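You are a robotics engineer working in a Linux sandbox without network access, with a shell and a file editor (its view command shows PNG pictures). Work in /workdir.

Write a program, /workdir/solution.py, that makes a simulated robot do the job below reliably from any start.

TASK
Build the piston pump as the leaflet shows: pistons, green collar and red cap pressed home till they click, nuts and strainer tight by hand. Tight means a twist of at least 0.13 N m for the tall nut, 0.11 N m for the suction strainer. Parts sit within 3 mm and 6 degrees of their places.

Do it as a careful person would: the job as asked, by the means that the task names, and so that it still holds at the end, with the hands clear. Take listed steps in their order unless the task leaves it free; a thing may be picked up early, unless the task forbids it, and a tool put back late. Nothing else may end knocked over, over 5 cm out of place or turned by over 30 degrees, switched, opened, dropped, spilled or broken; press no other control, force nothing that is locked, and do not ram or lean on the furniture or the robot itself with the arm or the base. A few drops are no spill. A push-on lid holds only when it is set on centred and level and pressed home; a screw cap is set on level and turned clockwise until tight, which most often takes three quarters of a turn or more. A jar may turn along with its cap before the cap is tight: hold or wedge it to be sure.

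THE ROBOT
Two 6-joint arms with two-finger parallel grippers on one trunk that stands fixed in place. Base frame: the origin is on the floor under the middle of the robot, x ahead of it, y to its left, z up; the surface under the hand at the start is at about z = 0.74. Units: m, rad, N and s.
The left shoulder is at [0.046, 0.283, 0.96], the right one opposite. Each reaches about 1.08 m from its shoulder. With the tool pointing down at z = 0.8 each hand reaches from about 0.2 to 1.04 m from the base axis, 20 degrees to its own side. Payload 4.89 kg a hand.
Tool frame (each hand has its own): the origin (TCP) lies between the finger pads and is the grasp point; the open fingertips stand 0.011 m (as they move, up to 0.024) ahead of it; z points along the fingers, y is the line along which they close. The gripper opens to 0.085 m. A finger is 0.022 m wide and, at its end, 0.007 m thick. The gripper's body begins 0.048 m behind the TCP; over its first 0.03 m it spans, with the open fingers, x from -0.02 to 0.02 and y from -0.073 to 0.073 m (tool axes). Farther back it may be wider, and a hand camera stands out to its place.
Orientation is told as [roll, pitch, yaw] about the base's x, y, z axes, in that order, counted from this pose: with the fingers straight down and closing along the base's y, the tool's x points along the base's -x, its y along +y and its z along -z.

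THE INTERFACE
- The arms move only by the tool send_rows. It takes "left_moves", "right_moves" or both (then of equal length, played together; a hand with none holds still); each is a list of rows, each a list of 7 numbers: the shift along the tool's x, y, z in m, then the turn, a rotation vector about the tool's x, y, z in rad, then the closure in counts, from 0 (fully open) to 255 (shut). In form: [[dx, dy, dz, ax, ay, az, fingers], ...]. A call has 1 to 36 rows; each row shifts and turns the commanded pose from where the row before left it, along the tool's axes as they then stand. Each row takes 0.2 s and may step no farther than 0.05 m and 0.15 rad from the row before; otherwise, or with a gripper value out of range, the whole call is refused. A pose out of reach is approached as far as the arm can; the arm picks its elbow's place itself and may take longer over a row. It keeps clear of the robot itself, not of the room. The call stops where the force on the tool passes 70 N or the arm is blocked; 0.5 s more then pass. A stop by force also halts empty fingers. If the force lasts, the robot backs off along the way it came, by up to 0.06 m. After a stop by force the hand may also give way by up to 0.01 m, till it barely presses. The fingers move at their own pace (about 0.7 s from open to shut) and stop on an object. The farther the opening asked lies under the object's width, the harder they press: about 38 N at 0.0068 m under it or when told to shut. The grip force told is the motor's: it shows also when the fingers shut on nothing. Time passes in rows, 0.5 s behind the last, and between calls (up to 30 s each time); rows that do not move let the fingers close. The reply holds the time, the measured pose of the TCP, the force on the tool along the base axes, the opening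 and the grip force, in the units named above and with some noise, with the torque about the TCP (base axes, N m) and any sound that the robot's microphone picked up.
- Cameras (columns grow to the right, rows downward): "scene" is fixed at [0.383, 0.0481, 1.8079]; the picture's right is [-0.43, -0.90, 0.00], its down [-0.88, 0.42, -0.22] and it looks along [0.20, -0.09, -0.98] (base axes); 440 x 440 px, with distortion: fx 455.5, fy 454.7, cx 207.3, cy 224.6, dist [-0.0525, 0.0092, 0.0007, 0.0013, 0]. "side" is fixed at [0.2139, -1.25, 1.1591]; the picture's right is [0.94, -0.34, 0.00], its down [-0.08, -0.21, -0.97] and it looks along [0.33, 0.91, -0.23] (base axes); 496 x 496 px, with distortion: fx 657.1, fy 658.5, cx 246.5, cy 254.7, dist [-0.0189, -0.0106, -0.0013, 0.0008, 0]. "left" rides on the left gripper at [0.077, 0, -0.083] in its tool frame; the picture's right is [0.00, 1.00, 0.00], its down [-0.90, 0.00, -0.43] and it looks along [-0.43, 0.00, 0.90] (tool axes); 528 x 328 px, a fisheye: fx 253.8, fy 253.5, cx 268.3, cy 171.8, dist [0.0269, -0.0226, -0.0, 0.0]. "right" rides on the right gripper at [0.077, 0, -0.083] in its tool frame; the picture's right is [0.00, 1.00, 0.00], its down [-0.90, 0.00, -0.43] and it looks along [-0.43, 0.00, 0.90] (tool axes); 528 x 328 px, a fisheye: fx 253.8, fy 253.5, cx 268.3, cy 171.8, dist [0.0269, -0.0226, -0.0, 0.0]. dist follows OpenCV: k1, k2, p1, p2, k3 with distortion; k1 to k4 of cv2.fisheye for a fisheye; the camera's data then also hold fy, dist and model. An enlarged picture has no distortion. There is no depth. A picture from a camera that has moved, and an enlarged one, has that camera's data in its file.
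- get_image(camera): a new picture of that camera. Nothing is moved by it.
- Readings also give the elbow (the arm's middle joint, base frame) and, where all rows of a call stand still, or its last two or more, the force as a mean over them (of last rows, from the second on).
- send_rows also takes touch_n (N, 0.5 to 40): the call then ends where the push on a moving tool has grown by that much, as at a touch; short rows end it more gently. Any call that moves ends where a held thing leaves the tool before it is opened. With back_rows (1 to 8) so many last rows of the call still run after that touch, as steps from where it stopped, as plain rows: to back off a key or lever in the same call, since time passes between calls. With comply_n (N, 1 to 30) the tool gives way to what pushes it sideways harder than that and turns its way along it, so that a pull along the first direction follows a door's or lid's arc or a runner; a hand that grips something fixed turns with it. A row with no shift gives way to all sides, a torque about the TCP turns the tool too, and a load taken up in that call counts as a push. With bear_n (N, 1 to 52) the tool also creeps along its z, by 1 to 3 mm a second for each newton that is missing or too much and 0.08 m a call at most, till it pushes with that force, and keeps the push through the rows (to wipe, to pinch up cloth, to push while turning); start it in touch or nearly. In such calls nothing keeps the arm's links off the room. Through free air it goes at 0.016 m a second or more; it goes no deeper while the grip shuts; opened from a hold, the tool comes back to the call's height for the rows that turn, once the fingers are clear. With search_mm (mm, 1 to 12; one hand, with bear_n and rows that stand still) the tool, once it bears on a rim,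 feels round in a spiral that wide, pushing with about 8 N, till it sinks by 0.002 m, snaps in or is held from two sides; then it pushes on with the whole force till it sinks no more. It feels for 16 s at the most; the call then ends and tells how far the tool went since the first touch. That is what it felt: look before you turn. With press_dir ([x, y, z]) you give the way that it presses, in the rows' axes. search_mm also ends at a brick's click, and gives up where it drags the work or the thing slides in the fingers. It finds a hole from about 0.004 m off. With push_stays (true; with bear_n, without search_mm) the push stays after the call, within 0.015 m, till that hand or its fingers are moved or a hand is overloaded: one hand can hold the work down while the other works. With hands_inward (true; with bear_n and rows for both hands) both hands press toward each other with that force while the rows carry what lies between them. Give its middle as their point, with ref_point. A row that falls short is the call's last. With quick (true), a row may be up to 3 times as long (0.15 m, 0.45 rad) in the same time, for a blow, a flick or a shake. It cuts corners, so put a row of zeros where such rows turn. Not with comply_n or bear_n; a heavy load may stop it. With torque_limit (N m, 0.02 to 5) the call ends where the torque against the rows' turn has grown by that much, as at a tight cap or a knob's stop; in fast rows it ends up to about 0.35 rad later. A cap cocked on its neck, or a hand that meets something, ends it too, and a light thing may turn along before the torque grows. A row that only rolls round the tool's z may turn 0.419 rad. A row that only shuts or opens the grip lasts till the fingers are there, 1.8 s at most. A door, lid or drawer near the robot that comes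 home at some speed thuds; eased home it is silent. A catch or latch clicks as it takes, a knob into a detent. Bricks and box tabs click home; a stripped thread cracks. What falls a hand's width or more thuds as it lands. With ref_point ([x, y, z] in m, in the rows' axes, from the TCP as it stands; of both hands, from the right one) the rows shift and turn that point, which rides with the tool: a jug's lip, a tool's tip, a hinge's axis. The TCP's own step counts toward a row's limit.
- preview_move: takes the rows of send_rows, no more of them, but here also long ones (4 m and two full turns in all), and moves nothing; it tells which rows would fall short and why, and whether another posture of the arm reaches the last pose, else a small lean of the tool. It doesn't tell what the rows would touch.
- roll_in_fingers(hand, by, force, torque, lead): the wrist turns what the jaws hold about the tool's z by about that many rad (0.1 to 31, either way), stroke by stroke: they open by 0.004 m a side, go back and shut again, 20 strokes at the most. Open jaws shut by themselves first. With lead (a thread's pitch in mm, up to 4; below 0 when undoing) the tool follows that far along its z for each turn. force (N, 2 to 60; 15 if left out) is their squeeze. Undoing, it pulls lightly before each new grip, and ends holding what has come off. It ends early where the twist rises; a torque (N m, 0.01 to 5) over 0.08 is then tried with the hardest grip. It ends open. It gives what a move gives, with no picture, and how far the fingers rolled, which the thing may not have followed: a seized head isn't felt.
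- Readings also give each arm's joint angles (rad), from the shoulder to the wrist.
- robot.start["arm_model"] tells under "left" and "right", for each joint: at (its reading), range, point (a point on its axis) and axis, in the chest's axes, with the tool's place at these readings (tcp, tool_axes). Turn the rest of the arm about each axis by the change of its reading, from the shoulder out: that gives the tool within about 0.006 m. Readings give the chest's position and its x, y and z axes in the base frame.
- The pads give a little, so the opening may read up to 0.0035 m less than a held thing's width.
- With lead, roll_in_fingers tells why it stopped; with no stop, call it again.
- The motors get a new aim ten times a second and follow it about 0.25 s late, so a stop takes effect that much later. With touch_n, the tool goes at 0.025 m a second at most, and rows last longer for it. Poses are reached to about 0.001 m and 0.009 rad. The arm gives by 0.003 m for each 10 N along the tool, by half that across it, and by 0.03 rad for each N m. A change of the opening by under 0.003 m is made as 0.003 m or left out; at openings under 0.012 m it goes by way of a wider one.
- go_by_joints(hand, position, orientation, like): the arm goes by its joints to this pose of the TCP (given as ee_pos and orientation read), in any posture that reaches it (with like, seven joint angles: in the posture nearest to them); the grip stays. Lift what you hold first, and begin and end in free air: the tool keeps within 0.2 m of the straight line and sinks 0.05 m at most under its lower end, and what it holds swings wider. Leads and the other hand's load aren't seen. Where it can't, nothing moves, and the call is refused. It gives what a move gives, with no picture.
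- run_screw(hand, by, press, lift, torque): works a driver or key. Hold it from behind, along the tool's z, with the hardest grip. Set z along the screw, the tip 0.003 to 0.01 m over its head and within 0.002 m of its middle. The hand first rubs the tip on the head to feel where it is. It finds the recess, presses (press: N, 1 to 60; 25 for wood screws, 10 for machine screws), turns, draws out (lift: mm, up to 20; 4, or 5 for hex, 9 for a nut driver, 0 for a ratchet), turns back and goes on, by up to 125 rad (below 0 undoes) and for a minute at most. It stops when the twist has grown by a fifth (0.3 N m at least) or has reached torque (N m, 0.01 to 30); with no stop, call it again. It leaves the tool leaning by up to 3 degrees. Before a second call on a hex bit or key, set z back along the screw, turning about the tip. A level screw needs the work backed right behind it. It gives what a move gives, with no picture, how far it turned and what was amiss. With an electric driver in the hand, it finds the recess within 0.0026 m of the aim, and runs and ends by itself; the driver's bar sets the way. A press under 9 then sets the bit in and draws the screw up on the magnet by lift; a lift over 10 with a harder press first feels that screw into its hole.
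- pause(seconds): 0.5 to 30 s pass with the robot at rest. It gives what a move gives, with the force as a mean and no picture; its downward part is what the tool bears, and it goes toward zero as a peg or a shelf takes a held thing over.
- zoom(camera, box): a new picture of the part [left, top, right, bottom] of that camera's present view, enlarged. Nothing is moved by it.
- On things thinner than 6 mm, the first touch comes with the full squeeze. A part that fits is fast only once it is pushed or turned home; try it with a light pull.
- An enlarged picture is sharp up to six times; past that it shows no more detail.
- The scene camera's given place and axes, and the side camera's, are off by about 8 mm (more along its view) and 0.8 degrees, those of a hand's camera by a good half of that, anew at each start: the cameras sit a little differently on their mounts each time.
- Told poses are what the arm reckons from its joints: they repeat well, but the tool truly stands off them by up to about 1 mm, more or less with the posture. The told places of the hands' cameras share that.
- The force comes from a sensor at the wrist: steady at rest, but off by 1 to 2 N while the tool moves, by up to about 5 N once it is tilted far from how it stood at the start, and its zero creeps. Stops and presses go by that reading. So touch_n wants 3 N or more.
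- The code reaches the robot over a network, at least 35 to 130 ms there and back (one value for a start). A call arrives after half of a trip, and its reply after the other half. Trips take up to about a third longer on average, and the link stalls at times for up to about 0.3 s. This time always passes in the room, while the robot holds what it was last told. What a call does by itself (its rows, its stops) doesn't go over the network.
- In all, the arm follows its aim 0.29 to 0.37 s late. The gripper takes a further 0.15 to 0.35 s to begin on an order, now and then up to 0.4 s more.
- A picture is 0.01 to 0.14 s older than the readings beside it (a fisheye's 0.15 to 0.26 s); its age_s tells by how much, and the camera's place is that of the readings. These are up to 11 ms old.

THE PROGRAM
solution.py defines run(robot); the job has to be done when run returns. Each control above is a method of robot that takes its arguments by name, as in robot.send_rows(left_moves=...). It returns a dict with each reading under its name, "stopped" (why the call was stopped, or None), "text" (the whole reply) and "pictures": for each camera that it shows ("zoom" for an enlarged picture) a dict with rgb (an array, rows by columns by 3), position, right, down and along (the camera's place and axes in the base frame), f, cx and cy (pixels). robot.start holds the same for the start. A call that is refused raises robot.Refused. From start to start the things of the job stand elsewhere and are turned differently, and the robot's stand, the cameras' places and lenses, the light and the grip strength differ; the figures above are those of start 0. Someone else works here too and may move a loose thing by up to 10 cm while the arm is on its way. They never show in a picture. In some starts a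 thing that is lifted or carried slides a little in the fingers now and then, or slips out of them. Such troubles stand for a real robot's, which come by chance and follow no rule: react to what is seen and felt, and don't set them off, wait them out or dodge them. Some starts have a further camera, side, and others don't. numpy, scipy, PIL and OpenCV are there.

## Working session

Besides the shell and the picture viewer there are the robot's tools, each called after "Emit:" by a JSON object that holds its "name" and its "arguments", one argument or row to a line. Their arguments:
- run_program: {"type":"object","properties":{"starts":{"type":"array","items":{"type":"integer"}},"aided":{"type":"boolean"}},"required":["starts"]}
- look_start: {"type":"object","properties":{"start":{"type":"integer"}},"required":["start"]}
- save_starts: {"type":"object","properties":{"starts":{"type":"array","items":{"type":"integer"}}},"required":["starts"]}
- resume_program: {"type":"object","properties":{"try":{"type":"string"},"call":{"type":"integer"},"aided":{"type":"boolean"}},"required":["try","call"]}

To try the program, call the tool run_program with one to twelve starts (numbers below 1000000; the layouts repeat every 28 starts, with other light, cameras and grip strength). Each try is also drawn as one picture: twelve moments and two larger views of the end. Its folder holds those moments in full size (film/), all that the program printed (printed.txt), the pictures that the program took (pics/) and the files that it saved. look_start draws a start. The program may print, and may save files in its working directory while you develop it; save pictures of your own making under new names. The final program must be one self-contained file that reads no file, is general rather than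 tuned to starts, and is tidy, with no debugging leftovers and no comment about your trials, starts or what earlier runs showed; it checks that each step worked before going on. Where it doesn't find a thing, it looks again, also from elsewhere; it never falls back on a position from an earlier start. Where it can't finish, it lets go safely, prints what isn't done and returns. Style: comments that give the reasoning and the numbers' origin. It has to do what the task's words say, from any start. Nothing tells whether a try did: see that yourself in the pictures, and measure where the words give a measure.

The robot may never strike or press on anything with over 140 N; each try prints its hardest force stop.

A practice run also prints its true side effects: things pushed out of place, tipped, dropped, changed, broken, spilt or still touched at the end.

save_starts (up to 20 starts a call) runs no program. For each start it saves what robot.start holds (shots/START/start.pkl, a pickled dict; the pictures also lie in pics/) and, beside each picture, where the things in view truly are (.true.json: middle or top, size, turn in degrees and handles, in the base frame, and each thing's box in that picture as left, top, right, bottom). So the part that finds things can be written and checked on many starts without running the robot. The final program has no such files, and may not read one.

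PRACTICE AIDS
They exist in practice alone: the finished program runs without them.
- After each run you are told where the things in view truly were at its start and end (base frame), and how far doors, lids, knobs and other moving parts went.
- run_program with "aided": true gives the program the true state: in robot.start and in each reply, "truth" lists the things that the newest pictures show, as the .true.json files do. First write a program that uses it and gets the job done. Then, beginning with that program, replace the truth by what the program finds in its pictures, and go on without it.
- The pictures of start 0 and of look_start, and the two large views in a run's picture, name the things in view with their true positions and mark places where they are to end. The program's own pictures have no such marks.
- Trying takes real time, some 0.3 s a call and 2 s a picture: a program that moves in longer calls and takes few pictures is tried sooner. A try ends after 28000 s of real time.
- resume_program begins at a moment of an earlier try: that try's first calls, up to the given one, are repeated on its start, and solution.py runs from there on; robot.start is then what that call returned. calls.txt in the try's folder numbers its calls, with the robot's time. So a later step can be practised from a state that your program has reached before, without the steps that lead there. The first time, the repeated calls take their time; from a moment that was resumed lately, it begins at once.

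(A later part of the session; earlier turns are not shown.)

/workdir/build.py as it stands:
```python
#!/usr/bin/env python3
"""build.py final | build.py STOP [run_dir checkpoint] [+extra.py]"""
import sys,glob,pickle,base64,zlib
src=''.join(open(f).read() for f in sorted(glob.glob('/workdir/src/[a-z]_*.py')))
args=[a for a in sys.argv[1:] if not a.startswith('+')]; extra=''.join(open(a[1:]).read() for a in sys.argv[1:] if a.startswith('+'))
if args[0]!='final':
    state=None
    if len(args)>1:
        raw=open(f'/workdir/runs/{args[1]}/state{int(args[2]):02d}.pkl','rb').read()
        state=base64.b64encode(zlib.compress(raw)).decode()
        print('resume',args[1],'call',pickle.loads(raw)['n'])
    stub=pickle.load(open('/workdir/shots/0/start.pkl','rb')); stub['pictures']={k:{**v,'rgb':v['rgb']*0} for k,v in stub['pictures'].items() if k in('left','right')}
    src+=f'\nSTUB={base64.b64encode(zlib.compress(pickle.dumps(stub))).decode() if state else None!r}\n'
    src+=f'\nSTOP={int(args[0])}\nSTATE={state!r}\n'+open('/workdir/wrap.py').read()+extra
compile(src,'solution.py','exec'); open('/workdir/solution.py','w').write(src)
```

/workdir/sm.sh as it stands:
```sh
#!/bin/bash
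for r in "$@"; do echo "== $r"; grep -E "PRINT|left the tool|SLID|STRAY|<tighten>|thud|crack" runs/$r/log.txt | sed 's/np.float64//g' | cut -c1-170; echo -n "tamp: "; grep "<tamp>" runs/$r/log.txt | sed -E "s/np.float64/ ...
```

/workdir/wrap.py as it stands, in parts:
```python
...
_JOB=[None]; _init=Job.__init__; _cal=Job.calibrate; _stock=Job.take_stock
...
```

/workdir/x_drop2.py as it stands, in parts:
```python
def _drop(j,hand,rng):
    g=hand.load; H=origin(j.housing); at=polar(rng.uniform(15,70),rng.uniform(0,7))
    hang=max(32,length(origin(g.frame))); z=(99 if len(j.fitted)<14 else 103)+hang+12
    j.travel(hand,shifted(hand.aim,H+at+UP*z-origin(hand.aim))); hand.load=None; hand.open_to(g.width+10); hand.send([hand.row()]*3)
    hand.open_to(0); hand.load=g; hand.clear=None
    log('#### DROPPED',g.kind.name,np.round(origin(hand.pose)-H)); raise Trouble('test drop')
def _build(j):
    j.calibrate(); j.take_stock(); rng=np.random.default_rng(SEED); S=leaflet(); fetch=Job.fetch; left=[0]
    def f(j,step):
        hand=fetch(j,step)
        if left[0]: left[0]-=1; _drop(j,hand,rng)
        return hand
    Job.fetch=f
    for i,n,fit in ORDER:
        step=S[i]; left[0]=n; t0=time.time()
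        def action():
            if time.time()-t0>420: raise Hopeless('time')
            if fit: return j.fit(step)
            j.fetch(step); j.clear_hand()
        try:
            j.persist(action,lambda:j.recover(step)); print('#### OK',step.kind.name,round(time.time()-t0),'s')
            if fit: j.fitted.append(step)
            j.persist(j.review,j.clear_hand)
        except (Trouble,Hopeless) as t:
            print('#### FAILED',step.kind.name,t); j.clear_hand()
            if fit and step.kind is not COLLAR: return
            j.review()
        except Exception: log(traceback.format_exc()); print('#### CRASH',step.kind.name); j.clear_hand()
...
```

Emit:
{"name": "resume_program", "arguments": {
  "try": "040_start36",
  "call": 370
}}

```text
start 36: the program ran to its end; ended at 1226 s after 285 calls; force stops 0; side effects: none; picture: runs/043_start36/film.png
truly, at the start (base frame, m): main bearing middle [0.444, 0.101, 0.746], turned 162.0 degrees; camshaft middle [0.517, -0.408, 0.772], turned -97.0 degrees; cam bearing middle [0.46, 0.024, 0.747], turned -152.0 degrees; pump element middle [0.542, 0.081, 0.753], turned -146.0 degrees; transfer tube middle [0.397, -0.375, 0.755], turned 67.0 degrees; pump element middle [0.616, 0.213, 0.753], turned 179.0 degrees; transfer tube middle [0.449, -0.049, 0.755], turned -72.0 degrees; pump element middle [0.503, 0.182, 0.753], turned 158.0 degrees; transfer tube middle [0.731, -0.254, 0.755], turned 49.0 degrees; collector ring middle [0.678, -0.545, 0.755], turned 175.0 degrees; sprung piston middle [0.685, 0.216, 0.758], turned -90.0 degrees; tall nut middle [0.553, -0.232, 0.77], turned -90.0 degrees; sprung piston middle [0.685, 0.17, 0.758], turned -90.0 degrees; tall nut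 middle [0.633, -0.282, 0.762], turned -78.0 degrees; sprung piston middle [0.685, 0.124, 0.758], turned -90.0 degrees; tall nut middle [0.582, -0.305, 0.762], turned -87.0 degrees
truly, at the end (base frame, m): main bearing middle [0.585, -0.066, 0.773], turned 132.0 degrees; camshaft middle [0.585, -0.068, 0.789], turned -91.0 degrees; cam bearing middle [0.585, -0.068, 0.788], turned -168.0 degrees; pump element middle [0.636, -0.065, 0.787], turned 174.0 degrees; transfer tube middle [0.879, 0.093, 0.748], turned 24.0 degrees; pump element middle [0.559, -0.11, 0.787], turned 50.0 degrees; transfer tube middle [0.629, -0.065, 0.808], turned -102.0 degrees; pump element middle [0.559, -0.022, 0.787], turned -44.0 degrees; transfer tube middle [0.722, -0.029, 0.748], turned 90.0 degrees; collector ring middle [0.678, -0.545, 0.755], turned 175.0 degrees; sprung piston middle [0.567, -0.035, 0.788], turned 30.0 degrees; tall nut middle [0.553, -0.232, 0.77], turned -90.0 degrees; sprung piston middle [0.567, -0.097, 0.788], turned 148.0 degrees; tall nut middle [0.633, -0.282, 0.762], turned -78.0 degrees; sprung piston middle [0.62, -0.065, 0.788], turned -90.0 degrees; tall nut middle [0.582, -0.305, 0.762], turned -87.0 degrees
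Attempt 1: resumed.
Attempt 2: the green collar is not in the fingers as it should be.
#### OK green collar 216 s
Attempt 1: test drop.
Attempt 2: the transfer tube is not in the fingers as it should be.
#### OK transfer tube 193 s
Attempt 1: test drop.
#### FAILED transfer tube time
Not done: transfer tube, transfer tube, collector ring, tall nut, tall nut, tall nut, red cap, suction strainer.
fitted 11 calls 636 real 979
```

```bash
cd /workdir; grep -v -E "^[0-9]+ (pause|zoom)" runs/043_start36/log.txt | sed -E 's/EXTRA.*//; s/np.float64//g; s/ +/ /g; s/the force on the tool changed.*/TOUCH/' | cut -c1-200 | grep -E "PRINT|touch_n|STRAY|plan|snatch|drag|arrivals|####|fit@|survey|tamp|insert|grasp" | head -130
```

```text
PRINT Attempt 1: resumed.
 <survey> (array([ 0., -0.]), [])
 <survey> (array([0, 0]), [])
 arrivals@362 vs 358 [array([259., 259.])]
 STRAY@[365, 368, 371] green collar 6s q 0.77 middle [-44.8 -4. 50.2] tilt 90
 snatches green collar 0
 snatches green collar 3
 <plan> ('green collar', 'right', array([ 38.69, 27.34, -13.54]), array([-166.86, -53.35, 17. , 65.26, 75.79, 90. ]))
375 right=8 touch_n=5.0 c=132 | t662 at[-41.8 5.7 73.3 39. 27.3 -13.4] err[0.4 0.1 0. ] F[0.3 1.2 1. ] Tq[-0.1 0.11 0.01] w41.1 f0.1 || 
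 <grasp> ('green collar', array([ -0.25, 1.68, -26.4 , 25.71, 59.36, 48.14]))
PRINT Attempt 2: the green collar is not in the fingers as it should be.
 <survey> (array([-80., -14.]), [])
 <survey> (array([0, 0]), [])
 arrivals@388 vs 358 [array([281., 220.])]
 STRAY@[391, 394, 397] green collar 5s q 0.91 middle [-62.9 11.7 38.4] tilt 0
 <plan> ('green collar', 'right', array([67.92, 0. , -0.17]), array([-163.02, 65.58, -0. , -135.17, -0. , 0. ]))
401 right=5 touch_n=5.0 c=132 | t706 at[-60.1 18.3 58.9 67.7 0. -0.1] err[ 0.2 -0.1 0.1] F[0.7 0.5 0.5] Tq[-0.08 0.11 0.01] w41.1 f0.0 || 
 <grasp> ('green collar', array([ -6.95, -0.03, -24.53, -164.97, 0.41, 0.17]))
404 right=10 touch_n=5.0 c=255 | t714 at[-155.8 68.8 25. 29.9 0.2 -0. ] err[ 1. -0.4 10.5] F[0.6 0.1 1.2] Tq[0. 0.05 0.02] w32.6 f32.1 || stopped in row 9 (right hand): TOUCH
 <plan> ('green collar', 'right', array([30., 0., 0.]), None)
 fit@410 green collar q 0.88 in housing [-162. 65.3 0. -9. -0. -0. ] tilt 0
 <plan> ('green collar', 'right', array([36.14, -0. , 0. ]), None)
416 right=4 touch_n=5.0 c=132 | t727 at[-161.2 65.4 26.5 35.8 -0.1 -0.1] err[0.8 0.1 0.2] F[ 0.5 -0.2 -0.3] Tq[0.03 0.07 0.02] w41.5 f0.0 || 
 <grasp> ('green collar', array([ -0.71, 0.05, -26.5 , -44.84, 0.16, 0. ]))
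422 right=18 touch_n=14 c=255 | t738 at[ 1.1 -0.2 84. 0.1 -0.2 -0.1] err[ 0.4 -0.2 0.5] F[ 0.4 -0.1 2.8] Tq[0.08 0.14 0.03] w32.6 f32.3 || 
 <insert> ('green collar', 2.5)
427 right=17 touch_n=30 c=195 | t746 at[ 0.5 0.6 88.7 0.1 -0.1 -0.2] err[ 0.5 0.6 18.4] F[ 0.3 -0.2 2.5] Tq[-0.03 0.15 0.03] w19.7 f0.0 || heard: snap / stopped in row 15 (right hand): TOUCH
 <tamp> ('green collar', 0.4, 'snap')
PRINT #### OK green collar 216 s
 <plan> ('transfer tube', 'right', array([0., 0., 0.]), None)
 fit@438 transfer tube q 0.83 in housing [ 145.5 -189.4 -0. -0.2 -0. -0. ] tilt 0
 <plan> ('transfer tube', 'right', array([ 0., -0., 0.]), None)
444 right=9 touch_n=5.0 c=186 | t768 at[ 145. -188.9 35.1 -0.1 -0. 0.2] err[-0.5 0.6 -0.4] F[1. 0.1 0.1] Tq[-0.01 0.13 0.02] w23.1 f0.0 || 
 <grasp> ('transfer tube', array([ 0.5 , -0.11, -35.11, -0.11, -0. , -0.17]))
#### DROPPED transfer tube [ 40. 16. 146.]
PRINT Attempt 1: test drop.
 <survey> (array([40., 16.]), [('transfer tube', (0.75), array([-187., -310., 15.]), 0), ('transfer tube', (0.72), array([-133., 16., 15.]), 0)])
 <survey> (array([0, 0]), [('transfer tube', (0.83), array([-136., 16., 15.]), 0), ('transfer tube', (0.75), array([-187., -310., 15.]), 0)])
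 arrivals@460 vs 435 [array([310., 366.])]
 STRAY@[463, 466, 469] transfer tube 12s q 0.99 middle [42. 35.4 41.4] tilt 89
 snatches transfer tube 0
 <plan> ('transfer tube', 'right', array([-67.5, 14. , -0. ]), array([ 123.31, 40.72, 7.5 , -114.25, 89.52, -90. ]))
473 right=7 touch_n=5.0 c=172 | t829 at[ 43.4 30.5 61.1 -67.7 13.9 -0. ] err[-0.6 0. -0.9] F[0.5 0.1 0.3] Tq[-0.01 0.05 0.03] w27.5 f0.0 || 
PRINT Attempt 2: the transfer tube is not in the fingers as it should be.
478 right=10 touch_n=5.0 c=255 | t840 at[142.6 34.5 27.5 -0.2 15.2 0.1] err[ 0.2 0. 10.4] F[ 0.8 -0.1 0.7] Tq[ 0.03 0.07 -0.01] w15.0 f32.0 || stopped in row 9 (right hand): TOUCH
 <plan> ('transfer tube', 'right', array([30., 0., 0.]), None)
 fit@484 transfer tube q 0.85 in housing [-135.4 17.1 0. -0.2 -0. -0. ] tilt 0
 <plan> ('transfer tube', 'right', array([30., 0., 0.]), None)
490 right=9 touch_n=5.0 c=186 | t857 at[-135.3 17.1 35.7 29.7 0.1 0.1] err[ 0.1 -0. 0.2] F[0.9 0.4 0.4] Tq[-0.05 0.13 0.02] w23.1 f0.2 || 
 <grasp> ('transfer tube', array([ -0. , -0.04, -35.7 , -29.91, -0.13, 0.01]))
496 right=8 touch_n=7 c=255 | t867 at[44.7 0.4 88.8 0.2 -0. 0.1] err[0.6 0.4 1.1] F[0.6 0.8 3.1] Tq[-0.02 0.06 0. ] w15.0 f32.6 || 
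 <insert> ('transfer tube', 1.1)
501 right=13 touch_n=20 c=255 | t875 at[ 44.6 0.7 107.1 0.2 -0.2 -0. ] err[ 0.6 0.7 12.9] F[0.5 0.2 0.2] Tq[-0.01 0.05 0.01] w0.0 f25.8 || stopped in row 11 (right hand): TOUCH
 <tamp> ('transfer tube', -0.1, '')
PRINT #### OK transfer tube 193 s
 <plan> ('transfer tube', 'right', array([-15., 0., -0.]), None)
 fit@512 transfer tube q 0.81 in housing [-188. -309.9 -0. -0. -0. -0. ] tilt 0
 <plan> ('transfer tube', 'right', array([-15., -0., -0.]), None)
518 right=9 touch_n=5.0 c=186 | t896 at[-187.7 -309.9 35.8 -14.9 0.1 -0.3] err[0.3 0. 0.3] F[0.9 0.5 0.1] Tq[-0.06 0.12 0.01] w23.1 f0.1 || 
 <grasp> ('transfer tube', array([ -0.18, 0.18, -35.81, 14.9 , -0.18, 0.25]))
#### DROPPED transfer tube [ 21. 8. 147.]
PRINT Attempt 1: test drop.
 <survey> (array([21., 8.]), [('transfer tube', 1.0, array([137., 35., 8.]), 90)])
 <survey> (array([0, 0]), [('transfer tube', 1.0, array([137., 35., 8.]), 90)])
 arrivals@534 vs 509 []
 <survey> (array([100, 80]), [('transfer tube', 1.0, array([134., 36., 7.]), 90)])
 arrivals@538 vs 47 [array([197., 183.]), array([104., 90.]), array([ 62., 146.]), array([350., 504.]), array([113., 194.]), array([ 46., 476.]), array([468., 482.])]
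 STRAY@[541, 544, 547] transfer tube 11s q 0.16 middle [14.4 37.6 70.9] tilt 39
 STRAY@[550, 553, 556] transfer tube 13s q 0.19 middle [-28.6 -7.7 99.6] tilt 20
 STRAY@[559, 562, 565] transfer tube 12s q 0.15 middle [ -2.3 -16.9 111.7] tilt 36
 <survey> (array([-110, 80]), [('transfer tube', 1.0, array([134., 36., 7.]), 90)])
 arrivals@568 vs 50 [array([186., 401.]), array([108., 396.]), array([183., 488.]), array([ 99., 491.]), array([147., 489.]), array([218., 496.])]
 STRAY@[571, 574, 577] transfer tube 11s q 0.19 middle [-75.2 39. 110.9] tilt 79
 STRAY@[580, 583, 586] transfer tube 11s q 0.14 middle [-63.2 -31.5 80.8] tilt 56
 STRAY@[589, 592, 595] transfer tube 11s q 0.14 middle [ 2.6 30.7 111.3] tilt 2
 <survey> (array([ 100, -170]), [('transfer tube', 1.0, array([137., 35., 8.]), 90)])
 arrivals@599 vs 54 []
 <survey> (array([-110, -170]), [('transfer tube', 1.0, array([137., 35., 8.]), 90)])
 arrivals@602 vs 57 [array([504., 516.]), array([520., 484.]), array([484., 498.])]
 STRAY@[605, 608, 611] transfer tube 13s q 0.20 middle [80.7 51.5 3.8] tilt 17
 STRAY@[614, 617, 620] transfer tube 13s q 0.27 middle [-15.6 2.4 107.4] tilt 20
 STRAY@[623, 626, 629] transfer tube 14s q 0.17 middle [ 4.4 -23. 108.5] tilt 4
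 <survey> (array([100, 300]), [('transfer tube', 1.0, array([134., 36., 7.]), 90), ('transfer tube', (0.76), array([294., 159., 7.]), 90)])
 arrivals@633 vs 41 []
PRINT #### FAILED transfer tube time
PRINT Not done: transfer tube, transfer tube, collector ring, tall nut, tall nut, tall nut, red cap, suction strainer.
```

View /workdir/runs/043_start36/film.png

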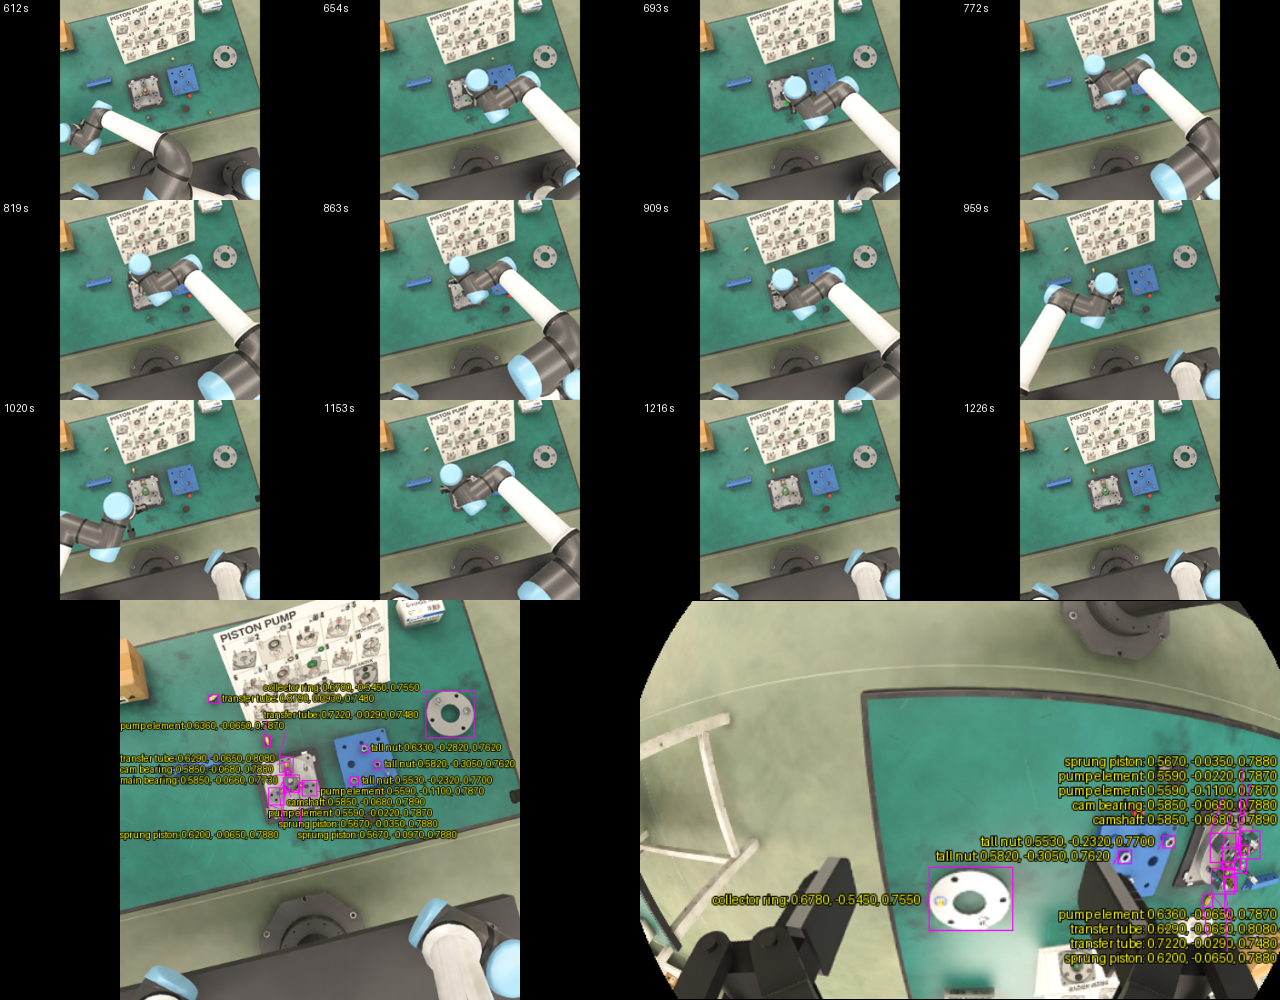

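```bash
cd /workdir && cat > x_p.py <<'EOF'

SEED=3; CAP_S=2200
class _O:
    def __iter__(s):
        if _JOB[0].housing[0,3]<580: return iter([(0,1,1),(1,0,1),(2,1,1),(3,0,1),(4,1,1),(5,0,1),(6,1,1),(7,1,1),(8,1,1)])
        return iter([(1,0,1),(2,0,1),(3,0,1),(10,0,1),(11,0,1),(12,0,1),(13,1,1),(14,2,0),(18,1,0),(17,1,0)])
ORDER=_O()
EOF
sed -i 's/rng.uniform(15,70)/rng.uniform(15,70) if g.kind not in (NUT,CAP,STRAINER) else rng.uniform(40,75)/; s/if fit and step.kind is not COLLAR: return/pass/; s/time.time()-t0>420/time.time()-t0>600/' x_drop2.py && ./build.py 20 +x_drop2.py +x_p.py
```

```text
(no output)
```

Emit:
{"name": "run_program", "arguments": {
  "starts": [42,43],
  "aided": true
}}

```text
start 42: the program ran to its end; ended at 1447 s after 708 calls; force stops 0; side effects: none; picture: runs/044_start42/film.png
truly, at the start (base frame, m): main bearing middle [0.42, 0.211, 0.746], turned 17.0 degrees; camshaft middle [0.693, -0.23, 0.772], turned 110.0 degrees; cam bearing middle [0.544, 0.225, 0.747], turned -158.0 degrees; pump element middle [0.433, 0.142, 0.753], turned 148.0 degrees; transfer tube middle [0.416, -0.28, 0.755], turned -72.0 degrees; pump element middle [0.529, 0.129, 0.753], turned -164.0 degrees; transfer tube middle [0.398, -0.142, 0.755], turned -86.0 degrees; pump element middle [0.569, 0.295, 0.753], turned -161.0 degrees; transfer tube middle [0.583, -0.372, 0.755], turned -124.0 degrees; collector ring middle [0.617, -0.489, 0.755], turned -171.0 degrees; sprung piston middle [0.635, 0.266, 0.758], turned -90.0 degrees; tall nut middle [0.57, -0.203, 0.762], turned -110.0 degrees; sprung piston middle [0.635, 0.22, 0.758], turned -90.0 degrees; tall nut middle [0.522, -0.241, 0.762], turned -69.0 degrees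; sprung piston middle [0.635, 0.174, 0.758], turned -90.0 degrees; tall nut middle [0.503, -0.278, 0.77], turned -90.0 degrees
truly, at the end (base frame, m): main bearing middle [0.534, -0.015, 0.773], turned 17.0 degrees; camshaft middle [0.693, -0.23, 0.772], turned 110.0 degrees; cam bearing middle [0.544, 0.225, 0.747], turned -158.0 degrees; pump element middle [0.509, 0.03, 0.787], turned -39.0 degrees; transfer tube middle [0.416, -0.28, 0.755], turned -72.0 degrees; pump element middle [0.586, -0.015, 0.787], turned 164.0 degrees; transfer tube middle [0.398, -0.143, 0.755], turned -86.0 degrees; pump element middle [0.509, -0.059, 0.787], turned 51.0 degrees; transfer tube middle [0.583, -0.372, 0.755], turned -124.0 degrees; collector ring middle [0.617, -0.489, 0.755], turned -171.0 degrees; sprung piston middle [0.531, -0.015, 0.768], turned -86.0 degrees; tall nut middle [0.57, -0.203, 0.762], turned -110.0 degrees; sprung piston middle [0.585, 0.014, 0.78], turned 161.0 degrees; tall nut middle [0.522, -0.241, 0.762], turned -69.0 degrees; sprung piston middle [0.516, 0.016, 0.788], turned 30.0 degrees; tall nut middle [0.503, -0.278, 0.77], turned -90.0 degrees
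Attempt 1: test drop.
#### OK main bearing 152 s
#### OK pump element 49 s
Attempt 1: test drop.
#### OK pump element 280 s
#### OK pump element 64 s
Attempt 1: test drop.
Attempt 2: the sprung piston is not in the fingers as it should be.
Attempt 3: the sprung piston is not in the fingers as it should be.
#### FAILED sprung piston time
#### OK sprung piston 73 s
Attempt 1: test drop.
TIME CAP
fitted 5 calls 709 real 2200

start 43: the program ran to its end; ended at 892 s after 501 calls; force stops 0; side effects: radial strainer is still touched; picture: runs/044_start43/film.png
truly, at the start (base frame, m): main bearing middle [0.797, -0.137, 0.746], turned 153.0 degrees; camshaft middle [0.718, -0.236, 0.772], turned 58.0 degrees; cam bearing middle [0.483, 0.159, 0.747], turned 63.0 degrees; pump element middle [0.543, 0.047, 0.753], turned 152.0 degrees; transfer tube middle [0.506, -0.018, 0.755], turned -126.0 degrees; pump element middle [0.658, 0.134, 0.753], turned -148.0 degrees; transfer tube middle [0.811, -0.584, 0.755], turned 33.0 degrees; pump element middle [0.472, 0.063, 0.753], turned -146.0 degrees; transfer tube middle [0.814, -0.236, 0.755], turned -28.0 degrees; collector ring middle [0.569, -0.525, 0.755], turned 97.0 degrees; sprung piston middle [0.735, 0.166, 0.758], turned -90.0 degrees; tall nut middle [0.603, -0.282, 0.77], turned -90.0 degrees; sprung piston middle [0.735, 0.12, 0.758], turned -90.0 degrees; tall nut middle [0.678, -0.359, 0.762], turned -72.0 degrees; sprung piston middle [0.735, 0.074, 0.758], turned -90.0 degrees; tall nut middle [0.626, -0.375, 0.762], turned -108.0 degrees
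truly, at the end (base frame, m): main bearing middle [0.797, -0.137, 0.746], turned 153.0 degrees; camshaft middle [0.718, -0.236, 0.772], turned 58.0 degrees; cam bearing middle [0.483, 0.159, 0.747], turned 63.0 degrees; pump element middle [0.61, -0.16, 0.787], turned 52.0 degrees; transfer tube middle [0.613, -0.154, 0.808], turned -156.0 degrees; pump element middle [0.61, -0.071, 0.787], turned -49.0 degrees; transfer tube middle [0.591, -0.05, 0.77], turned 45.0 degrees; pump element middle [0.686, -0.116, 0.787], turned 168.0 degrees; transfer tube middle [0.679, -0.116, 0.808], turned -28.0 degrees; collector ring middle [0.594, -0.056, 0.798], turned 100.0 degrees; sprung piston middle [0.735, 0.166, 0.758], turned -90.0 degrees; tall nut middle [0.539, -0.27, 0.746], turned -60.0 degrees; sprung piston middle [0.735, 0.12, 0.758], turned -90.0 degrees; tall nut middle [0.574, -0.179, 0.761], turned 20.0 degrees; sprung piston middle [0.735, 0.074, 0.758], turned -90.0 degrees; tall nut middle [0.477, -0.049, 0.746], turned -107.0 degrees
#### OK pump element 67 s
#### OK pump element 60 s
#### OK pump element 63 s
#### OK transfer tube 45 s
#### OK transfer tube 49 s
#### OK transfer tube 45 s
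Attempt 1: test drop.
#### FAILED collector ring time
Attempt 1: test drop.
Attempt 2: test drop.
#### OK tall nut 135 s
Attempt 1: test drop.
Attempt 2: the left arm did not get where it was sent: out of reach.
Attempt 3: the left arm did not get where it was sent: out of reach.
Attempt 4: the left arm did not get where it was sent: out of reach.
Attempt 5: the left arm did not get where it was sent: out of reach.
Attempt 6: the left arm did not get where it was sent: out of reach.
Attempt 7: the left arm did not get where it was sent: out of reach.
Attempt 8: the left arm did not get where it was sent: out of reach.
Attempt 9: the left arm did not get where it was sent: out of reach.
Attempt 10: the left arm did not get where it was sent: out of reach.
#### FAILED suction strainer the left arm did not get where it was sent: out of reach
Given up: the left arm did not get where it was sent: out of reach.
Given up: the left arm did not get where it was sent: out of reach.
Not done: main bearing, sprung piston, sprung piston, sprung piston, camshaft, cam bearing, green collar, collector ring, tall nut, tall nut, tall nut, red cap, suction strainer.
fitted 6 calls 501 real 1724
```

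```bash
cd /workdir; f(){ grep -v -E "^[0-9]+ (pause|zoom)" runs/$1/log.txt | sed -E 's/EXTRA.*//; s/np.float64//g; s/ +/ /g; s/the force on the tool changed.*/TOUCH/; s/array//g' | cut -c1-190; }; f 044_start43 | sed -n '/DROPPED collector/,$p' | grep -E "PRINT|touch_n|STRAY|plan|snatch|drag|arrivals|####|fit@|tamp|insert|grasp|guide" | head -70; echo; f 044_start43 | sed -n '/DROPPED suction/,$p' | head -60 | tail -48
```

```text
#### DROPPED collector ring [ -1. 21. 161.]
PRINT Attempt 1: test drop.
 <on_its_guide> None
 arrivals@266 vs 241 [([345., 271.])]
 STRAY@[269, 272, 275] collector ring 229s q 0.31 middle [-32.6 57.7 62.2] tilt 26
 arrivals@278 vs 48 []
 arrivals@281 vs 51 [([222., 424.])]
 STRAY@[284, 287, 290] collector ring 225s q 0.32 middle [-32.3 57.6 61.8] tilt 28
 arrivals@293 vs 54 []
 arrivals@296 vs 57 []
 arrivals@300 vs 41 []
 arrivals@303 vs 44 []
 arrivals@307 vs 60 []
 arrivals@310 vs 63 []
PRINT #### FAILED collector ring time
 <plan> ('tall nut', 'right', ([-12.21, 0. , 0. ]), None)
 fit@346 tall nut q 0.86 in housing [ 44. -242.8 16. -12. -0. -0. ] tilt 0
 <plan> ('tall nut', 'right', ([-12.24, 0. , 0. ]), None)
354 right=5 touch_n=5.0 c=180 | t603 at[ 44.1 -242.6 44. -12.2 -0. 0.1] err[ 0.1 0.3 -0.4] F[-0.2 0.4 0. ] Tq[-0.02 -0.03 0.02] w24.8 f0.1 || 
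 <grasp> ('tall nut', ([ -0.01, -0.03, -28.02, 0.14, 0. , -0.06]))
#### DROPPED tall nut [-40. -55. 143.]
PRINT Attempt 1: test drop.
 fit@367 tall nut NONE
 fit@370 tall nut NONE
 arrivals@373 vs 343 [([176., 223.])]
 <plan> ('tall nut', 'right', ([12.61, 0. , 0. ]), None)
 fit@376 tall nut q 0.82 in housing [ -7.7 -258.9 16. 11.8 0. -0. ] tilt 0
 <plan> ('tall nut', 'right', ([11.58, 0. , 0. ]), None)
382 right=5 touch_n=5.0 c=180 | t645 at[ -7.9 -259.1 44.4 11.8 0.1 -0.2] err[-0.2 -0.2 -0. ] F[-0.3 0.4 0.6] Tq[-0.05 -0.04 0.01] w25.1 f0.1 || 
 <grasp> ('tall nut', ([ 0.32, 0.11, -28.41, 0.01, -0.11, 0.23]))
#### DROPPED tall nut [-43. 5. 143.]
PRINT Attempt 2: test drop.
 <plan> ('tall nut', 'right', ([-1.85, 0. , -0.6 ]), ([ -95.8 , -154.96, 0. , -149.8 , -0. , 0. ]))
 fit@392 tall nut q 0.86 in housing [ -31.7 -166.8 24. -29.9 -0. -0. ] tilt 0
 <plan> ('tall nut', 'right', ([-30.09, 0. , 0. ]), None)
398 right=5 touch_n=5.0 c=180 | t668 at[ -31.2 -166.8 52.8 -29.9 -0. 0.1] err[ 0.5 -0. 0.4] F[-0.4 0. 0.4] Tq[ 0.03 -0.06 0.01] w25.1 f0.0 || 
 <grasp> ('tall nut', ([ -0.46, -0.06, -28.81, -0.01, -0. , -0.11]))
403 right=10 touch_n=5.0 c=255 | t677 at[ -95.2 -154.7 28.8 -0. -0. -0.1] err[ 0.1 0.3 10. ] F[0.9 0.8 1. ] Tq[-0.07 0.11 0.01] w16.8 f36.5 || stopped in row 9 (right hand): TOUCH
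PRINT #### OK tall nut 135 s
 <plan> ('suction strainer', 'right', ([75., 0., 0.]), None)
 fit@415 suction strainer q 0.86 in housing [-162.3 -29.8 0. 0.2 -0. -0. ] tilt 0
 <plan> ('suction strainer', 'right', ([75., 0., -0.]), None)
423 right=8 touch_n=5.0 c=131 | t702 at[-162.4 -29.7 44.8 75.2 0. 0.1] err[-0.1 0.1 0.4] F[-0.3 0.6 0.2] Tq[-0.06 -0.05 0.02] w41.3 f0.1 || 
 <grasp> ('suction strainer', ([ -0.04, -0.09, -44.79, -75. , -0.11, -0.03]))
#### DROPPED suction strainer [ 24. 51. 157.]
PRINT Attempt 1: test drop.
 arrivals@436 vs 412 [([344., 263.])]
 STRAY@[439, 442, 445] suction strainer 15s q 0.22 middle [-36.1 54.2 65.6] tilt 139
 arrivals@448 vs 48 [([170., 448.])]
 STRAY@[451, 454, 457] suction strainer 15s q 0.79 middle [225. -1.9 17.1] tilt 91
 <plan> ('suction strainer', 'right', ([-135.87, 25. , 0.28]), ([203.4 , 37.32, 17. , 0. , 90. , -90.17]))
462 right=12 touch_n=5.0 c=131 | t811 at[ 220.8 -5.6 32.6 -135.8 25. 0.4] err[ 0.3 -0.1 -0.3] F[-0.2 0.1 0.9] Tq[-0.05 0.01 0.01] w41.9 f0.1 || 
 <grasp> ('suction strainer', ([ 18. , 0.02, -8.51, -0.25, 64.38, 179.57]))
465 right=11 touch_n=5.0 c=255 | t819 at[203.4 50.3 32.9 -90. 25.7 0. ] err[ 0. 0.4 10.5] F[ 0.7 -0.3 1.8] Tq[-0.05 0.04 0.01] w33.7 f36.8 || stopped in row 9 (right hand): TOUCH
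 <plan> ('suction strainer', 'left', ([-97.84, -26.97, 16.88]), ([ 143.25, 85.89, -2.68, -104.83, -0. , 0. ]))
 fit@471 suction strainer q 0.87 in housing [203.9 37.5 16.7 0. 90. -91.3] tilt 90
 <plan> ('suction strainer', 'left', ([-96.61, -26.97, 16.88]), ([ 146.6 , 86.42, -0. , -104.96, -0. , 0. ]))
478 left=11 touch_n=5.0 c=131 | t850 at[197.9 65.4 32.8 -96.4 -26.7 16.6] err[-0.7 -1.4 -0.9] F[ 1.8 -0.5 -2.4] Tq[-0.1 0.15 -0.04] w41.3 f0.1 || 
 <grasp> ('suction strainer', ([ 16.92, 0.1 , -28.04, -150.38, 58.88, 25.87]))
PRINT Attempt 2: the left arm did not get where it was sent: out of reach.
PRINT Attempt 3: the left arm did not get where it was sent: out of reach.
PRINT Attempt 4: the left arm did not get where it was sent: out of reach.
PRINT Attempt 5: the left arm did not get where it was sent: out of reach.
PRINT Attempt 6: the left arm did not get where it was sent: out of reach.
PRINT Attempt 7: the left arm did not get where it was sent: out of reach.
PRINT Attempt 8: the left arm did not get where it was sent: out of reach.
PRINT Attempt 9: the left arm did not get where it was sent: out of reach.
PRINT Attempt 10: the left arm did not get where it was sent: out of reach.
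PRINT #### FAILED suction strainer the left arm did not get where it was sent: out of reach
PRINT Given up: the left arm did not get where it was sent: out of reach.

 STRAY@[439, 442, 445] suction strainer 15s q 0.22 middle [-36.1 54.2 65.6] tilt 139
446 right=15 c=0 | t756 at[ 59.8 80.3 319.5 0.3 -0.2 -0. ] err[ 0. 0.2 -0.5] F[-0.8 0.1 -0.5] Tq[ 0. -0.11 -0.01] w85.1 f0.1 || 
 <survey> (([100, 80]), [])
 arrivals@448 vs 48 [([170., 448.])]
449 right=8 c=0 | t760 at[196.2 3.6 170.9 -0.1 0.3 -0.2] err[-0.2 0.6 0.1] F[-0.4 0.4 0.1] Tq[-0.04 -0.05 0.01] w85.1 f0.0 || 
452 right=15 c=0 | t765 at[217.6 36.9 168.8 -79.6 -2.4 -0.3] err[-0.1 0.8 -0.4] F[-0.3 0.4 0.7] Tq[-0.02 -0.05 0.01] w85.1 f0.0 || 
455 right=29 c=0 | t773 at[216.5 -30.5 169.1 80.3 -2.5 -0.1] err[-0.4 0.4 -0.1] F[-0.3 0.2 0. ] Tq[ 0.01 -0.03 0. ] w85.1 f0.0 || 
 STRAY@[451, 454, 457] suction strainer 15s q 0.79 middle [225. -1.9 17.1] tilt 91
 <plan> ('suction strainer', 'right', ([-135.87, 25. , 0.28]), ([203.4 , 37.32, 17. , 0. , 90. , -90.17]))
458 right=1 c=131 | t796 at[216.5 -30.4 169.1 80.3 -2.5 -0.2] err[-0.3 0.4 -0.1] F[-0.5 0.2 -0.2] Tq[ 0. -0.06 0.01] w41.9 f0.1 || 
459 right=36 c=131 | t804 at[ 210.6 -16.8 139.3 -116.9 22.5 0. ] err[ 0.9 -0.9 74.1] F[-0.6 -0.2 0.1] Tq[ 0.01 -0.09 -0.02] w41.9 f0.0 || 
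460 right=11 c=131 | t807 at[ 209.9 -16.1 65.7 -135.8 25. 0.4] err[ 0.2 -0.2 0.5] F[0.1 0.3 0.2] Tq[-0.03 0.01 0.02] w41.9 f0.1 || 
461 right=1 c=131 | t808 at[ 209.8 -16.1 65.2 -135.8 25. 0.4] err[ 0.1 -0.2 -0. ] F[-0.3 -0.1 -0.1] Tq[ 0.04 -0.05 0.03] w41.9 f0.0 || 
462 right=12 touch_n=5.0 c=131 | t811 at[ 220.8 -5.6 32.6 -135.8 25. 0.4] err[ 0.3 -0.1 -0.3] F[-0.2 0.1 0.9] Tq[-0.05 0.01 0.01] w41.9 f0.1 || 
463 right=1 c=255 | t813 at[ 220.8 -5.7 32.8 -135.8 25. 0.4] err[ 0.3 -0.2 -0.1] F[-0.4 0.1 1.1] Tq[-0.08 0. 0. ] w33.7 f37.0 || 
 <grasp> ('suction strainer', ([ 18. , 0.02, -8.51, -0.25, 64.38, 179.57]))
464 right=17 c=255 | t817 at[203.1 50.4 52.5 -90. 25.7 0. ] err[-0.3 0.5 0.1] F[ 0.2 -1.4 0.2] Tq[ 0.11 0.02 -0.01] w33.7 f36.5 || 
465 right=11 touch_n=5.0 c=255 | t819 at[203.4 50.3 32.9 -90. 25.7 0. ] err[ 0. 0.4 10.5] F[ 0.7 -0.3 1.8] Tq[-0.05 0.04 0.01] w33.7 f36.8 || stopped in row 9 (right hand): TOUCH
466 right=1 c=134 | t820 at[203.3 50.3 32.9 -90. 25.7 0. ] err[-0.1 0. 0. ] F[ 0.5 -0.3 1.1] Tq[-0.07 0.05 0.01] w40.3 f0.0 || 
467 right=2 c=134 | t822 at[203.3 34.7 65.2 -90. 25.7 0. ] err[-0. 0. -0.1] F[-0.4 -0.8 0.1] Tq[ 0.06 -0.06 -0.07] w40.3 f0.0 || 
 <plan> ('suction strainer', 'left', ([-97.84, -26.97, 16.88]), ([ 143.25, 85.89, -2.68, -104.83, -0. , 0. ]))
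468 right=26 c=134 | t828 at[-235.6 -435.2 310.3 0.3 -0.2 -0. ] err[-0.4 0.1 0.3] F[ 0. 0.1 -0.5] Tq[ 0.01 0.03 -0.01] w40.3 f0.1 || 
469 left=23 c=0 | t833 at[128.8 107.4 164.7 -0.1 15.4 -0.2] err[-0.7 -1.4 -0.5] F[-1. 0.1 -0.7] Tq[-0.02 -0.1 0.02] w85.1 f0.1 || 
 fit@471 suction strainer q 0.87 in housing [203.9 37.5 16.7 0. 90. -91.3] tilt 90
 <plan> ('suction strainer', 'left', ([-96.61, -26.97, 16.88]), ([ 146.6 , 86.42, -0. , -104.96, -0. , 0. ]))
472 left=1 c=131 | t837 at[129. 107.6 164.8 -0.1 15.4 -0.2] err[-0.3 -0.9 -0.3] F[-1.1 -0.2 -0.7] Tq[ 0.01 -0.13 0.02] w41.3 f0.1 || 
473 left=32 c=131 | t844 at[190.7 80.5 61.3 -96.6 -27.1 17. ] err[-0.2 -1.3 0. ] F[ 1.7 -0.8 -2.3] Tq[-0.08 0.17 0. ] w41.3 f0.1 || 
474 left=1 c=131 | t845 at[190.7 80.6 61.4 -96.6 -27.1 17. ] err[-0.2 -1.2 0.1] F[ 1.9 -0.5 -2.8] Tq[-0.14 0.17 -0.04] w41.3 f0.1 || 
475 left=1 c=131 | t846 at[190.6 81.6 61.7 -96.6 -27.1 17. ] err[-0.3 -0.2 0.4] F[ 2.4 -0.9 -2.9] Tq[-0.09 0.21 -0.06] w41.3 f0.1 || 
478 left=11 touch_n=5.0 c=131 | t850 at[197.9 65.4 32.8 -96.4 -26.7 16.6] err[-0.7 -1.4 -0.9] F[ 1.8 -0.5 -2.4] Tq[-0.1 0.15 -0.04] w41.3 f0.1 || 
479 left=1 c=255 | t852 at[197.9 65.4 33. -96.4 -26.7 16.7] err[-0.7 -1.4 -0.7] F[ 1.9 -0.6 -2. ] Tq[-0.12 0.13 -0.03] w33.7 f36.7 || 
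 <grasp> ('suction strainer', ([ 16.92, 0.1 , -28.04, -150.38, 58.88, 25.87]))
480 left=36 c=255 | t857 at[180.5 79.7 142.4 -37. 7.1 10.2] err[ 25.5 -21.4 94.4] F[-0.1 0.2 -0.6] Tq[-0.01 -0.01 -0.01] w33.7 f36.3 || left hand out of reach, approached as far as the arm c
481 left=20 c=255 | t858 at[179.5 80.8 141.8 -36.5 7.3 9.7] err[ 24.5 -20.3 93.8] F[ 0. 0.4 -0.7] Tq[-0.04 -0.01 0. ] w33.7 f36.7 || left hand out of reach, approached as far as the arm can:
PRINT Attempt 2: the left arm did not get where it was sent: out of reach.
482 left=3 c=255 | t860 at[179.5 80.7 142.5 -36.5 7.3 9.7] err[ 0. -0.1 0.7] F[-0.2 0.4 -0.2] Tq[-0.06 -0.03 -0.01] w33.7 f37.2 || 
483 left=35 c=255 | t862 at[168.9 87.4 143.5 -31.5 9.2 9.3] err[ 13.8 -13.7 95.5] F[ 0. 0.3 -0.2] Tq[-0.02 0. 0. ] w33.7 f37.1 || left hand out of reach, approached as far as the arm can: ro
PRINT Attempt 3: the left arm did not get where it was sent: out of reach.
484 left=3 c=255 | t863 at[169.1 87.2 143.4 -31.6 9.1 9.3] err[ 0.2 -0.2 -0.1] F[ 0. 0.1 -0.6] Tq[ 0. 0. -0.01] w33.7 f37.0 || 
485 left=33 c=255 | t865 at[160.6 93.5 142.3 -27.3 10.8 8.6] err[ 5.5 -7.6 94.3] F[-0.2 -0.1 -0.8] Tq[ 0.04 -0.03 0. ] w33.7 f36.4 || left hand out of reach, approached as far as the arm can
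PRINT Attempt 4: the left arm did not get where it was sent: out of reach.
486 left=3 c=255 | t867 at[160.6 93.5 142.5 -27.4 10.8 8.6] err[0. 0. 0.2] F[-0.5 -0.1 -0.5] Tq[ 0.04 -0.07 -0.02] w33.7 f37.0 || 
487 left=32 c=255 | t869 at[151.5 98.9 142.3 -22.8 12.6 7.8] err[-3.6 -2.2 94.3] F[-0.6 0.3 -0.4] Tq[-0.03 -0.08 -0.02] w33.7 f36.7 || left hand out of reach, approached as far as the arm ca
PRINT Attempt 5: the left arm did not get where it was sent: out of reach.
488 left=3 c=255 | t870 at[151.6 98.9 142.6 -22.8 12.6 7.8] err[0.1 0. 0.3] F[-0.8 0.2 -0.5] Tq[-0.01 -0.13 -0.02] w33.7 f37.0 || 
489 left=31 c=255 | t872 at[143.6 104.2 142.8 -18.5 14.3 7.3] err[-11.5 3.1 94.8] F[-1. 0. -0.7] Tq[ 0.04 -0.12 -0.02] w33.7 f36.7 || left hand out of reach, approached as far as the arm can
PRINT Attempt 6: the left arm did not get where it was sent: out of reach.
490 left=3 c=255 | t874 at[143.5 104.1 142.6 -18.5 14.4 7.3] err[-0.1 -0.1 -0.2] F[-1.1 -0.3 -0.7] Tq[ 0.08 -0.15 -0.03] w33.7 f36.9 || 
```

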